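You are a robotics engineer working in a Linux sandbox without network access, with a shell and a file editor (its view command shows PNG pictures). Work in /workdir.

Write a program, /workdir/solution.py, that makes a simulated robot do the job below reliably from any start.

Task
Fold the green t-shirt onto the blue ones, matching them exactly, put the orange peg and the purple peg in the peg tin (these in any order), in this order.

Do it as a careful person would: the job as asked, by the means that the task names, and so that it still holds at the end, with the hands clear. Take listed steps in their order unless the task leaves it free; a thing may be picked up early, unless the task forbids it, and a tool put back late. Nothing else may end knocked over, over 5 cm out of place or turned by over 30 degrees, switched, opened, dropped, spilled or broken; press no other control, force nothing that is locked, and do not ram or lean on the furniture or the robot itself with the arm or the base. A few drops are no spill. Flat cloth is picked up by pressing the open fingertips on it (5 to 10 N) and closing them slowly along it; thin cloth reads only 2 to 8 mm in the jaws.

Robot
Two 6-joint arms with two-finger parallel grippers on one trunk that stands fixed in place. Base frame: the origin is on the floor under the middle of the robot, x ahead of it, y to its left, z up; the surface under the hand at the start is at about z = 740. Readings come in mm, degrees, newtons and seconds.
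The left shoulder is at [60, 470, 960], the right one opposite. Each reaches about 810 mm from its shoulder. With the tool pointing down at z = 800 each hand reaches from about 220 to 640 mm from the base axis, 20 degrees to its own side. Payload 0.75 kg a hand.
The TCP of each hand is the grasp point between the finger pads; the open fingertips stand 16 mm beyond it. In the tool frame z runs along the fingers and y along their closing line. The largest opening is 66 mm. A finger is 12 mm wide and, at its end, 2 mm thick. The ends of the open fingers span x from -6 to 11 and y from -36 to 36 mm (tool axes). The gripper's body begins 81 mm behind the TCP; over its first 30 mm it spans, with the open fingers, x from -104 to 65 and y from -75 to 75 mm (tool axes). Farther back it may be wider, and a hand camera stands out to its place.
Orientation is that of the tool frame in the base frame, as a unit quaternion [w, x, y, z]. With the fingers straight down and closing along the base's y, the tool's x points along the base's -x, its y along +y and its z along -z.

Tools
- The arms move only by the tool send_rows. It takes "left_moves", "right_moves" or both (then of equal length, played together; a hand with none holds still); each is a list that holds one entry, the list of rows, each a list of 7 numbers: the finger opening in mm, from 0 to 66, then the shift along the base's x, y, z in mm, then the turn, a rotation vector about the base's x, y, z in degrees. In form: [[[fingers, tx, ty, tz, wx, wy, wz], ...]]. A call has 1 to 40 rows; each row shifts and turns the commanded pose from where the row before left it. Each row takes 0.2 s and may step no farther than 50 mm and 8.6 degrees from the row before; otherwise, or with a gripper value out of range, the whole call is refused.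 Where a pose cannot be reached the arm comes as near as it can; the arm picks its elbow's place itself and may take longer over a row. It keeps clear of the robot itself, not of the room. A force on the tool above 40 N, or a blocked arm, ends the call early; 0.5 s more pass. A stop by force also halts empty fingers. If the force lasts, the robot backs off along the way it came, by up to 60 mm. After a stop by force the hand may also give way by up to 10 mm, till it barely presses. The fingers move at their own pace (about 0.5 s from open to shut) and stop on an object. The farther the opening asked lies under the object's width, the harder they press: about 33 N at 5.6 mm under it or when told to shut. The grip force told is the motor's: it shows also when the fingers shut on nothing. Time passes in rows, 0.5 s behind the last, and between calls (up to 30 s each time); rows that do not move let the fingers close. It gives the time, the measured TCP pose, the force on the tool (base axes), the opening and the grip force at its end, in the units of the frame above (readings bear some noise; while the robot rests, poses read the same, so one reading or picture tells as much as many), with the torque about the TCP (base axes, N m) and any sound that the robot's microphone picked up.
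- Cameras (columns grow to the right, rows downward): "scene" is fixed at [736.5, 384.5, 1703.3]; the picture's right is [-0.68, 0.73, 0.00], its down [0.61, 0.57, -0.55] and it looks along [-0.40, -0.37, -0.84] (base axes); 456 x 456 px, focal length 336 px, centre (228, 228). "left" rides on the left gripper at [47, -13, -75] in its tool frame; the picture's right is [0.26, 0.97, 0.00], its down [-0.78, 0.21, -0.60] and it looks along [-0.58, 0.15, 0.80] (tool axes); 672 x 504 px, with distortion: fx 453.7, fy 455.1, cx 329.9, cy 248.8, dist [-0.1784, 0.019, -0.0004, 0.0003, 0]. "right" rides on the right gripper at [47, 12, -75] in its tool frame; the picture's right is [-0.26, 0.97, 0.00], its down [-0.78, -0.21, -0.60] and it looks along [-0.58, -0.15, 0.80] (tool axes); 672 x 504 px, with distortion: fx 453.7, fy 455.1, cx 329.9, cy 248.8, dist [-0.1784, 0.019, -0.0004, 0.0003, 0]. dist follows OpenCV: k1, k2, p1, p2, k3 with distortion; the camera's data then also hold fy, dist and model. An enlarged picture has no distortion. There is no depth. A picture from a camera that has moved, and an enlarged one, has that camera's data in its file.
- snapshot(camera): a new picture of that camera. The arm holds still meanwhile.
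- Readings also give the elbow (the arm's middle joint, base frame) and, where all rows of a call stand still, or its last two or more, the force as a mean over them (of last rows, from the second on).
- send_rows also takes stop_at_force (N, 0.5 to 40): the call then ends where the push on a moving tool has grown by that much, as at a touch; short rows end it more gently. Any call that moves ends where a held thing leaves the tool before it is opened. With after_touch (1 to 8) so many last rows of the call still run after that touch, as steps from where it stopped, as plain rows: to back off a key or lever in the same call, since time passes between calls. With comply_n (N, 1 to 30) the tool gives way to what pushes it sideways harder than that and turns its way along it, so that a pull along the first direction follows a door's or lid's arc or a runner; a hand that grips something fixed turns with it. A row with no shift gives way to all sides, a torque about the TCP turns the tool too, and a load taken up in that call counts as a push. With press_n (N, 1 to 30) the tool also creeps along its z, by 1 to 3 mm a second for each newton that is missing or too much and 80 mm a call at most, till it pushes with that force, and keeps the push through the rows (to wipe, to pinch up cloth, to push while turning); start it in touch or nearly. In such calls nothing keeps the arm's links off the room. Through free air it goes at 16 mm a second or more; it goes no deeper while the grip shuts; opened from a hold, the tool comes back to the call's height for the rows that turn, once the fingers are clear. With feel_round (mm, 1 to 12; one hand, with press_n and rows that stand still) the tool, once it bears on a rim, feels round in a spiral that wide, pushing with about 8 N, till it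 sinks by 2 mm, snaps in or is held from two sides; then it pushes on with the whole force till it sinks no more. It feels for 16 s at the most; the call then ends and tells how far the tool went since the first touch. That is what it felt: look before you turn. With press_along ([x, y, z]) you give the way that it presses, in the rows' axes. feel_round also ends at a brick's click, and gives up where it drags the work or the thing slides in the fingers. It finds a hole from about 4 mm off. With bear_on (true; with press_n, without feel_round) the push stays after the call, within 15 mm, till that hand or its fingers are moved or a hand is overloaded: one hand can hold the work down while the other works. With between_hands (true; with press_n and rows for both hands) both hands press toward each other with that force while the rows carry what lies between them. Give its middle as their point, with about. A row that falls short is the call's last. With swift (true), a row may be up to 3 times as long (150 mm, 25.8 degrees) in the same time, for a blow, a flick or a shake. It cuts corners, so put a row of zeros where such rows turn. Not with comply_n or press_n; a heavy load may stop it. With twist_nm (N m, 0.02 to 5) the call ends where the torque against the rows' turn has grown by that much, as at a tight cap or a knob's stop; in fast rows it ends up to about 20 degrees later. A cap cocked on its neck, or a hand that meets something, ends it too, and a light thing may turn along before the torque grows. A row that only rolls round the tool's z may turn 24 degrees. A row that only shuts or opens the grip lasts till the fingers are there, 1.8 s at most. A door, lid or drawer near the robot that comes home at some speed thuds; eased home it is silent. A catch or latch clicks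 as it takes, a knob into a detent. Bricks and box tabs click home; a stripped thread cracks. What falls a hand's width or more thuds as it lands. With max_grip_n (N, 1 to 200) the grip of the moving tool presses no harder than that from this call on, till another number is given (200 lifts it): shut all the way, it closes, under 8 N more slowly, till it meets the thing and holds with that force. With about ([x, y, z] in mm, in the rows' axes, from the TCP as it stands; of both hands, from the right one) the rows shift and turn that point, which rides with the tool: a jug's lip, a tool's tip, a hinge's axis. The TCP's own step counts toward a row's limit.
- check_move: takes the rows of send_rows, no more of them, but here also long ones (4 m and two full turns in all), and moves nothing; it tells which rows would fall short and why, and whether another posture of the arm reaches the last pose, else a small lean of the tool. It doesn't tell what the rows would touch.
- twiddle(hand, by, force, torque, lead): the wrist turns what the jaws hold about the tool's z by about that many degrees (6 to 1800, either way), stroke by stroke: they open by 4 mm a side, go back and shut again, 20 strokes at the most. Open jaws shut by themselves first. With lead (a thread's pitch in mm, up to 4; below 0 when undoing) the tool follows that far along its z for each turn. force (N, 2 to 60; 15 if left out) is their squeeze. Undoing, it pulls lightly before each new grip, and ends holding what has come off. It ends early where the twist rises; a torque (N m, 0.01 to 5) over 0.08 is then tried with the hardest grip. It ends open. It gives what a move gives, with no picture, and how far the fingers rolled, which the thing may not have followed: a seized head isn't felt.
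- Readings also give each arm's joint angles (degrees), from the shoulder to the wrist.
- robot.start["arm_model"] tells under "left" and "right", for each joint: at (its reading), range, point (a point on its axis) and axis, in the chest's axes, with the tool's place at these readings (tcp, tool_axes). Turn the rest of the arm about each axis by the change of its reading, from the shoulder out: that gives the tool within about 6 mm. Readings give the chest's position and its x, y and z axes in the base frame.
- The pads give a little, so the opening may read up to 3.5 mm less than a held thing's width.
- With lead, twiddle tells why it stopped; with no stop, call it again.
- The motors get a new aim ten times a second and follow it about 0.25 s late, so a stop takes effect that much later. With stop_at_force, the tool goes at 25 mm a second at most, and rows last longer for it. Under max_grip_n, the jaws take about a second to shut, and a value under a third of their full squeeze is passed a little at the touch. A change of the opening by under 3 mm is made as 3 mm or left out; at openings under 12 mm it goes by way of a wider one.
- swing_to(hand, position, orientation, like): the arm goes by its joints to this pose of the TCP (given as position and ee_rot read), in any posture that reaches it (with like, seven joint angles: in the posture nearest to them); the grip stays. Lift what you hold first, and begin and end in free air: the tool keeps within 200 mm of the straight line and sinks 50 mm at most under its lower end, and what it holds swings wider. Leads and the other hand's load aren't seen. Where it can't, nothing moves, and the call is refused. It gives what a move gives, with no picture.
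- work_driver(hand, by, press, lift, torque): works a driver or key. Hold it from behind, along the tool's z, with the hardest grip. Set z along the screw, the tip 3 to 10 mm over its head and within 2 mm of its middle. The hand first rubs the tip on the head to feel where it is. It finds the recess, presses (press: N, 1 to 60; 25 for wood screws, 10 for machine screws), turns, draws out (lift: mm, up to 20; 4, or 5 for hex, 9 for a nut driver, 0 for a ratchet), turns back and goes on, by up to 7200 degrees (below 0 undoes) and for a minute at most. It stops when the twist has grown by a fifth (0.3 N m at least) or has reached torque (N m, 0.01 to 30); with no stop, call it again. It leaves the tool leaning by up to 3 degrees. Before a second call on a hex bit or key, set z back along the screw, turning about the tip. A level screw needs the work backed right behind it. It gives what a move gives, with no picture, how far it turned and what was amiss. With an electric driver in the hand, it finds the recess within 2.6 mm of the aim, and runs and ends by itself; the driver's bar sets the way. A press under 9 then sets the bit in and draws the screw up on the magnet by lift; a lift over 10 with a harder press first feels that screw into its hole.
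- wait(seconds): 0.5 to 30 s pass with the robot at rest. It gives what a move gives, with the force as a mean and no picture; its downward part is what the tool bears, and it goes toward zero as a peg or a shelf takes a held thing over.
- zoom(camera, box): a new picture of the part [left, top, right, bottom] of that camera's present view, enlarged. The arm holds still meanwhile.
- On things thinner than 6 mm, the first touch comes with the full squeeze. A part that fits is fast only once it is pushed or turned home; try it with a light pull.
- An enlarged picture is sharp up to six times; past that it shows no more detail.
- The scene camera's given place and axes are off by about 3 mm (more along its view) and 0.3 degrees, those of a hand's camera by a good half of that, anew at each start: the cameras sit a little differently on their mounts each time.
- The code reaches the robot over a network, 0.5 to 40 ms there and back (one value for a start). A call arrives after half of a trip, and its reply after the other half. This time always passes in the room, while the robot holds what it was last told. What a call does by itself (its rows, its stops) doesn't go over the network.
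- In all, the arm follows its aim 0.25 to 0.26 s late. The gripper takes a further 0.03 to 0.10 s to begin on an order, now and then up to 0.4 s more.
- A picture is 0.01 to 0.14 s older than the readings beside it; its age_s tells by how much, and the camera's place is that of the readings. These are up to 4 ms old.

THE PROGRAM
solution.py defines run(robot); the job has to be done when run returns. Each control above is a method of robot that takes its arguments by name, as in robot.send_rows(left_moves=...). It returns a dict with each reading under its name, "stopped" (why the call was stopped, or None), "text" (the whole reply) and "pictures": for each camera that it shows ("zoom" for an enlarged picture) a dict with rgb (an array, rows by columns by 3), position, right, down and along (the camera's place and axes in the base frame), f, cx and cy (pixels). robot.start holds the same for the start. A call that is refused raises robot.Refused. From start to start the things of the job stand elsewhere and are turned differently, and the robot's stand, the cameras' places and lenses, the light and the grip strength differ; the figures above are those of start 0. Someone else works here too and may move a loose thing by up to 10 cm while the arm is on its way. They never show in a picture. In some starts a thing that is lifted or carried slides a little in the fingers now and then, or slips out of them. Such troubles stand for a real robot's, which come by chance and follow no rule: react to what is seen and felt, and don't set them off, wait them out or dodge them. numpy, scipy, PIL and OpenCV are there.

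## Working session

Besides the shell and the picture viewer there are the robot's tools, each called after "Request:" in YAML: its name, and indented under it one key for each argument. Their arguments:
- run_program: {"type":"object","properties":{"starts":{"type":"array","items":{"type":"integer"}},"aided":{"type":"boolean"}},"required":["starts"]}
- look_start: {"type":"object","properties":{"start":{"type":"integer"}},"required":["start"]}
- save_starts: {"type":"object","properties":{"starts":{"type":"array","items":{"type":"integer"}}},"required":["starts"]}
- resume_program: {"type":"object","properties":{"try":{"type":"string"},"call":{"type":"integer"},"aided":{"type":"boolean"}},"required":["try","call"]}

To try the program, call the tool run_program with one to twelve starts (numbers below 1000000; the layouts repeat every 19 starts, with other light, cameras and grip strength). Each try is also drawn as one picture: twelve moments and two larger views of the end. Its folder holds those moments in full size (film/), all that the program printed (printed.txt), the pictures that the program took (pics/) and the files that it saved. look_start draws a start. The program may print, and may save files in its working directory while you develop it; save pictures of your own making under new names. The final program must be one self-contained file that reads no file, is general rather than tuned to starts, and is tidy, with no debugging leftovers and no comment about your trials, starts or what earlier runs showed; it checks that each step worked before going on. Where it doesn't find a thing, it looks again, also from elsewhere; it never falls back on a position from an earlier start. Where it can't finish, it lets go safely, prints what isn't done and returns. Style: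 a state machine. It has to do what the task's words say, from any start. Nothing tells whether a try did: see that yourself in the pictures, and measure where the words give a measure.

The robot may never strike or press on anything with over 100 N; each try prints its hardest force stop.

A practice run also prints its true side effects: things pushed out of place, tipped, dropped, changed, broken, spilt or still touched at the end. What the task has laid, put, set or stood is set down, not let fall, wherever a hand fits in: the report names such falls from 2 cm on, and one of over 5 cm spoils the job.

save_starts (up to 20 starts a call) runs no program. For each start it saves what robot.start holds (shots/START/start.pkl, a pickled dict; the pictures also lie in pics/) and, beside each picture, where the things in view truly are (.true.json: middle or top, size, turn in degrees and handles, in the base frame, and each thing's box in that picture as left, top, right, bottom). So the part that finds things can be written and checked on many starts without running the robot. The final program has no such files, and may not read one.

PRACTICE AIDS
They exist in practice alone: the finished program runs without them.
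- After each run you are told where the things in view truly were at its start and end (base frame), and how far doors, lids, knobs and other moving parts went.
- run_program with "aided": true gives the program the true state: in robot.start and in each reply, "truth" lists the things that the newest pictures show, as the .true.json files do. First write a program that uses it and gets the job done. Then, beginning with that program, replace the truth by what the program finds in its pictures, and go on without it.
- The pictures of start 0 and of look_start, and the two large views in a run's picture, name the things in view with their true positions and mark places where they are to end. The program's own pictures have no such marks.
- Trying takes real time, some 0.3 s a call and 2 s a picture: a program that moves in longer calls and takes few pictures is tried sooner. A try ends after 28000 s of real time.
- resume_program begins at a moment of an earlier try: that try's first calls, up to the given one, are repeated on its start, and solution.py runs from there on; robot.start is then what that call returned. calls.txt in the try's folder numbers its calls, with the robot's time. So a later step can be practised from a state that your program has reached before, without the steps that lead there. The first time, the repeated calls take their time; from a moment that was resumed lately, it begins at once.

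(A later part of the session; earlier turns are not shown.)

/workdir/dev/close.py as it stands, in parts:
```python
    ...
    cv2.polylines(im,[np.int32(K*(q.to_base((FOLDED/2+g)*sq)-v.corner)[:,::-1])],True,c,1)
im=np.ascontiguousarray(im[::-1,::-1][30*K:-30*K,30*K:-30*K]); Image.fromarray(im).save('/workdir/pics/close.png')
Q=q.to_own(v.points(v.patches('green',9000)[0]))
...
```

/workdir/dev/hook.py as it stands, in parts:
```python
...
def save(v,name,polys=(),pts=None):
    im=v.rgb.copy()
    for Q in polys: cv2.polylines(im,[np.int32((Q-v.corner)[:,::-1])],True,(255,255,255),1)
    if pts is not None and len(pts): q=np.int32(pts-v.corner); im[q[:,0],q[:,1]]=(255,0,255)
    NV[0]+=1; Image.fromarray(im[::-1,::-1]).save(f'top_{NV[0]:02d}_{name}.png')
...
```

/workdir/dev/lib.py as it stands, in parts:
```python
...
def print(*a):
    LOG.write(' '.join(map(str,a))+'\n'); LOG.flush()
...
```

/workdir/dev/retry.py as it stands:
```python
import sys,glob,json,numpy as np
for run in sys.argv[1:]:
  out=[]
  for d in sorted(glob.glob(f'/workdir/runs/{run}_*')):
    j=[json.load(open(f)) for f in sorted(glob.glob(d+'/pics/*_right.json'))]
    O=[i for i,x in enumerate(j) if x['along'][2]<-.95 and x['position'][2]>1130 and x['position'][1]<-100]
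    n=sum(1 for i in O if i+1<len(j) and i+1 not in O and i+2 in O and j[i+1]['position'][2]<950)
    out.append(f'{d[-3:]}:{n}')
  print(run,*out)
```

```bash
cd /workdir; cmp solution.py dev/final_f.py && cmp solution.py runs/059_start686/solution.py && echo same; wc -c runs/059_*/printed.txt | tail -1; python3 dev/judge.py 059; python3 dev/retry.py 059 2>&1 | tail -14 | cut -c1-200; sed -e 's/\[30\*K:-30\*K,30\*K:-30\*K\]/[18*K:-30*K,24*K:-24*K]/' dev/close.py > /tmp/close2.py; for s in $(seq 675 686); do python3 /tmp/close2.py 059 $s >/dev/null && cp pics/close.png pics/close_$s.png; done; python3 - <<'EOF'
from PIL import Image, ImageDraw
for name,S in (('a',range(675,681)),('b',range(681,687))):
    W=Image.new('RGB',(1743,1162))
    for i,s in enumerate(S):
        im=Image.open(f'/workdir/pics/close_{s}.png').resize((581,581),Image.LANCZOS); ImageDraw.Draw(im).text((6,6),str(s),fill=(0,0,0))
        W.paste(im,(581*(i%3),581*(i//3)))
    W.save(f'/workdir/pics/close_sheet_{name}.png')
EOF
```

```text
same
0 total
675 10 strokes 1 over n,r,f,l [ -1   3 -15 -14] size [213 178] yaw 1 fill 0.91 showing 0 creases 1 dz -5
676 11 strokes 1 over n,r,f,l [-3 -5 -8  0] size [218 184] yaw -2 fill 0.87 showing 0 creases 0 dz -7
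677 12 strokes 1 over n,r,f,l [-16  -2   4  -8] size [218 179] yaw -7 fill 0.75 showing 0 creases 2 dz -6
678 13 strokes 1 over n,r,f,l [ -2   7  -8 -10] size [220 186] yaw -5 fill 0.78 showing 0 creases 7 dz -9
679 14 strokes 1 over n,r,f,l [-10   9   0  -6] size [218 192] yaw -3 fill 0.90 showing 8 creases 19 dz -9
680 15 strokes 1 over n,r,f,l [-12 -14  -2   7] size [215 182] yaw -2 fill 0.89 showing 0 creases 4 dz -17
681 16 strokes 1 over n,r,f,l [-12   5   0  -9] size [216 185] yaw -3 fill 0.75 showing 0 creases 1 dz -13
682 17 strokes 1 over n,r,f,l [  0  -2 -10  -5] size [219 182] yaw -4 fill 0.87 showing 5 creases 4 dz -10
683 18 strokes 1 over n,r,f,l [-11   3  -4 -16] size [214 176] yaw -1 fill 0.90 showing 7 creases 13 dz -17
684 0 strokes 1 over n,r,f,l [-10  16  -3  -7] size [216 198] yaw -4 fill 0.76 showing 0 creases 4 dz -15
685 1 strokes 1 over n,r,f,l [-12 -11   2   6] size [219 184] yaw -7 fill 0.77 showing 0 creases 10 dz -14
686 2 strokes 1 over n,r,f,l [-15  -9   2   0] size [216 180] yaw -5 fill 0.88 showing 0 creases 0 dz -13
mean [-8.600e+00 -1.000e-01 -3.400e+00 -5.100e+00  2.170e+02  1.838e+02
  1.700e+00] sd [5.4 8.5 5.3 6.8 1.9 5.8 3. ]
059 675:1 676:1 677:2 678:1 679:1 680:1 681:1 682:1 683:1 684:2 685:1 686:1
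```

View /workdir/pics/close_sheet_a.png

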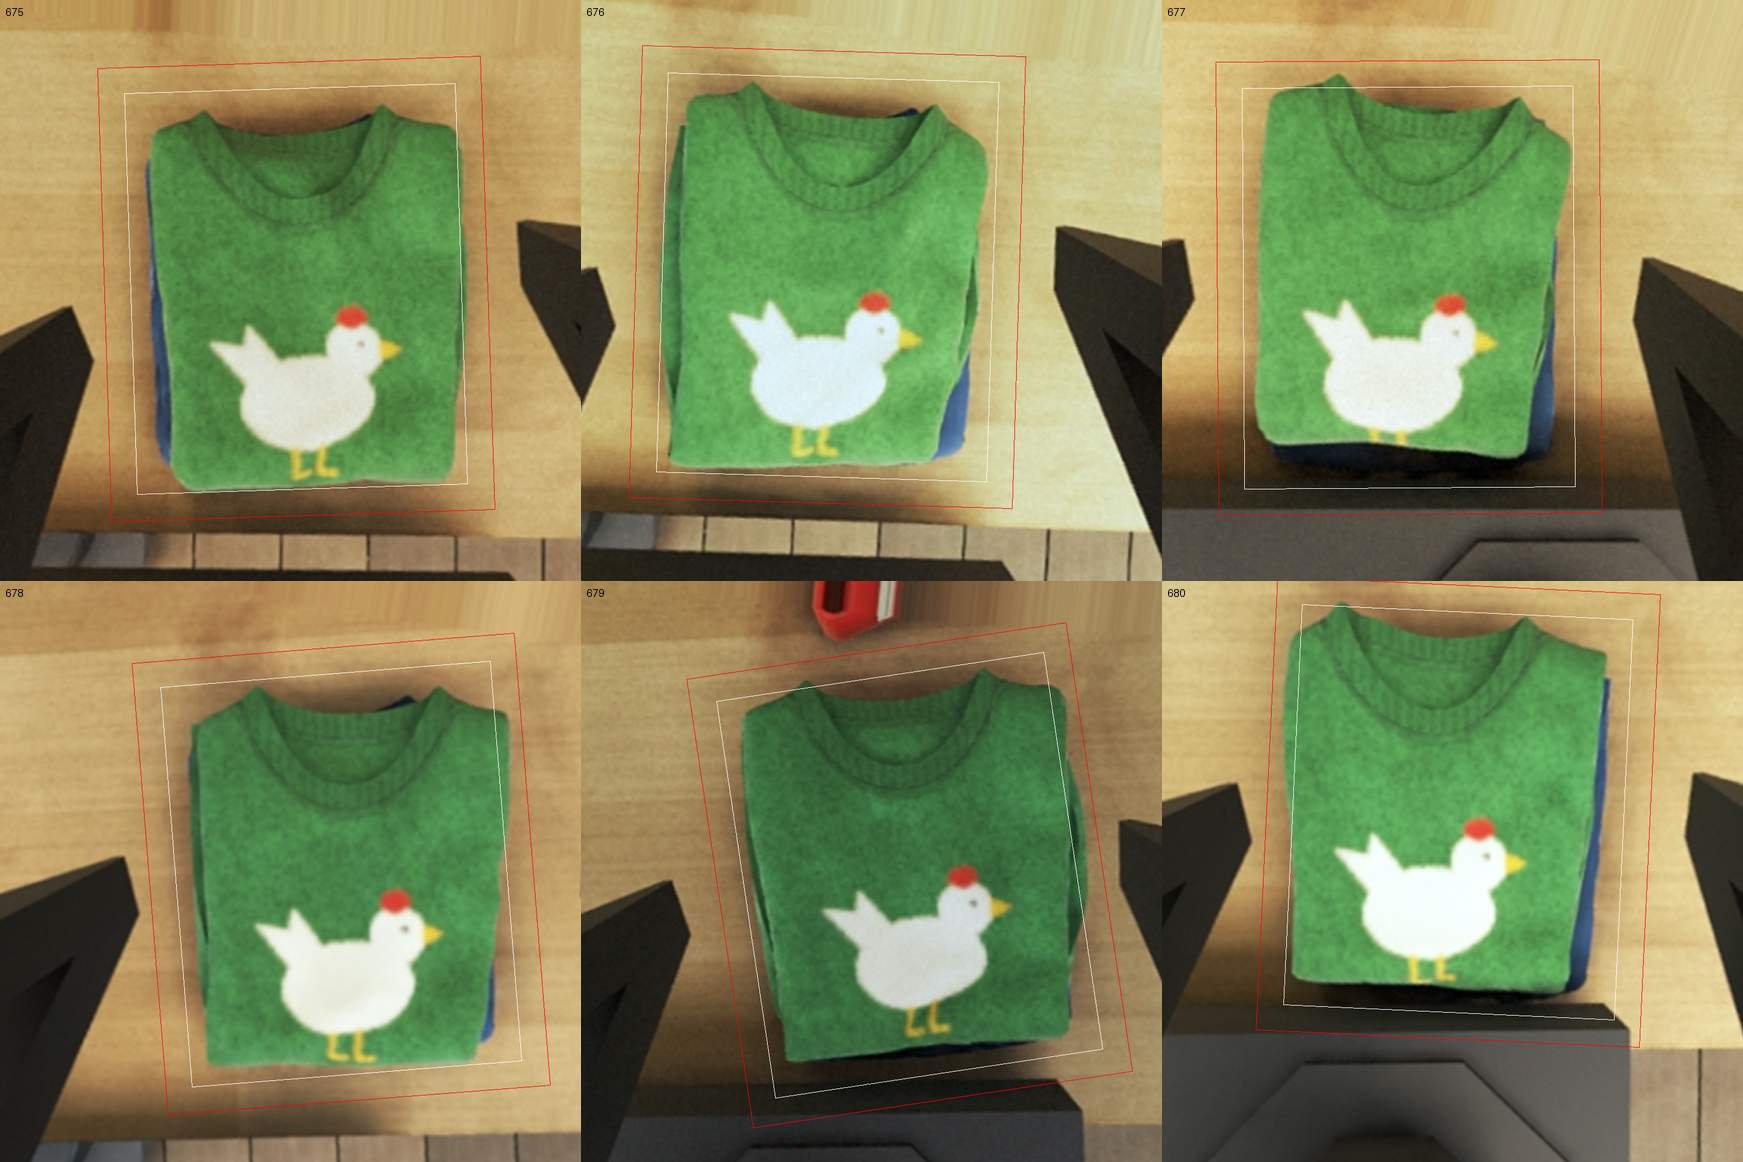

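View /workdir/pics/close_sheet_b.png

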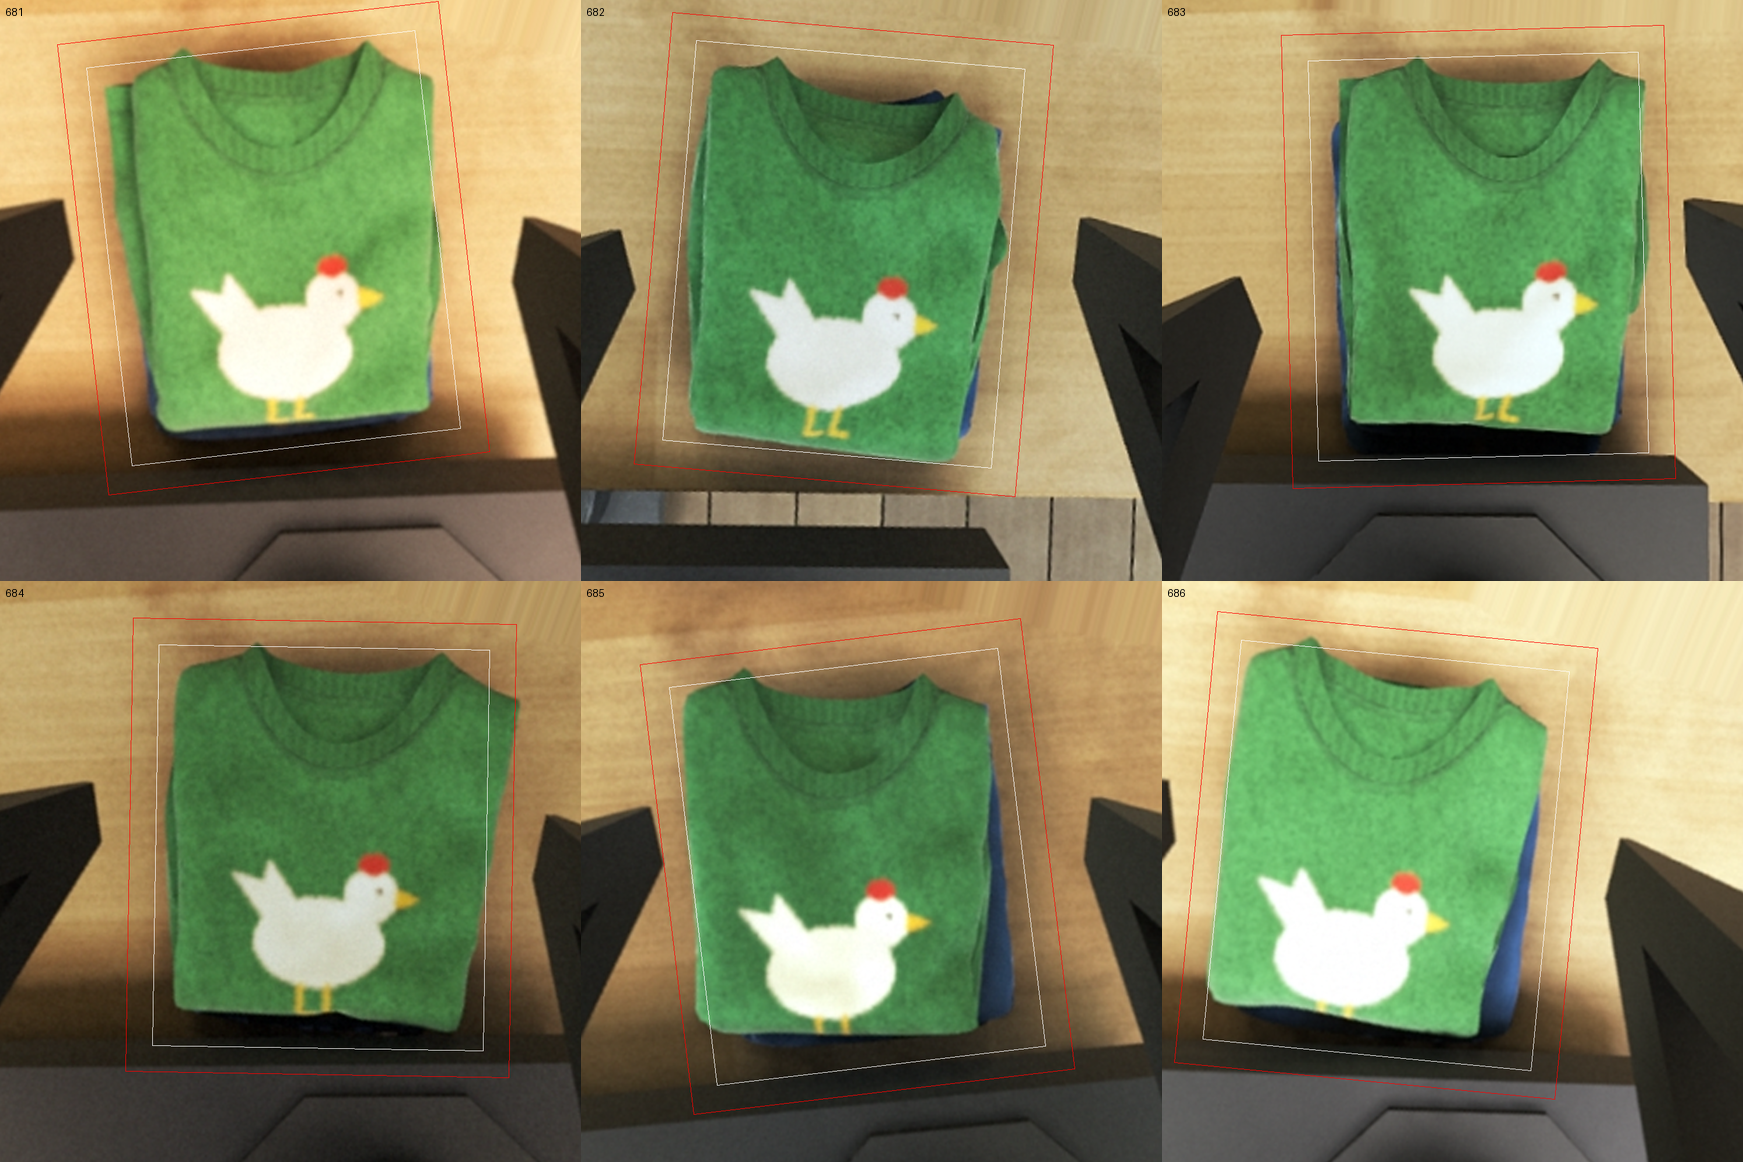

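```bash
cd /workdir && python3 - <<'EOF'
from PIL import Image, ImageEnhance, ImageDraw
import numpy as np
im=Image.open('/workdir/pics/close_681.png'); print(im.size)
a=np.array(im).astype(float)
for y in (165,185,215,260):
    row=a[y-3:y+4,165:260].mean(0); green=row[:,1]>row[:,0]+10
    x0=green.argmax(); g=row[:,1]; dark=x0+10+g[x0+10:x0+70].argmin()
    print(y,'outer edge to the shadow line of the upper half: %.1f mm'%((dark-x0)/3))
c=im.crop((130,80,400,380)).resize((810,900),Image.BICUBIC); c=ImageEnhance.Contrast(c).enhance(1.7)
d=ImageDraw.Draw(c); d.line((150,180,285,180),fill=(0,0,255),width=4); d.text((190,160),'15 mm',fill=(0,0,255)); c.save('/workdir/pics/close681.png')
EOF
cmp solution.py dev/final_f.py && python3 -m py_compile solution.py && echo ok
```

```text
(996, 996)
165 outer edge to the shadow line of the upper half: 13.0 mm
185 outer edge to the shadow line of the upper half: 12.7 mm
215 outer edge to the shadow line of the upper half: 11.7 mm
260 outer edge to the shadow line of the upper half: 11.0 mm
ok
```

View /workdir/pics/close681.png

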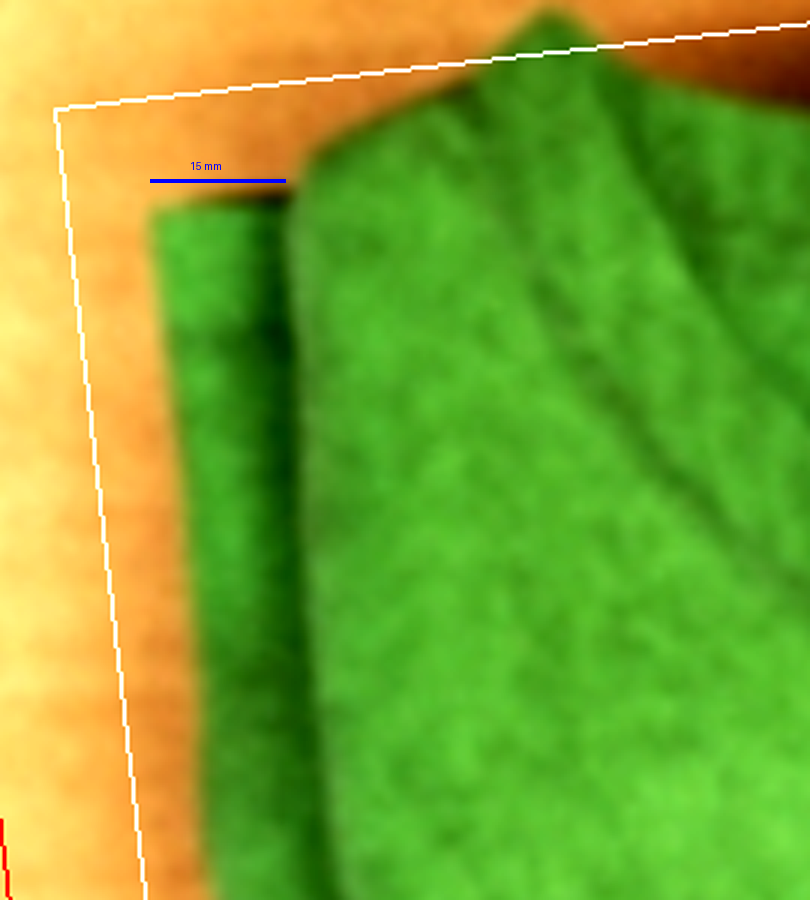

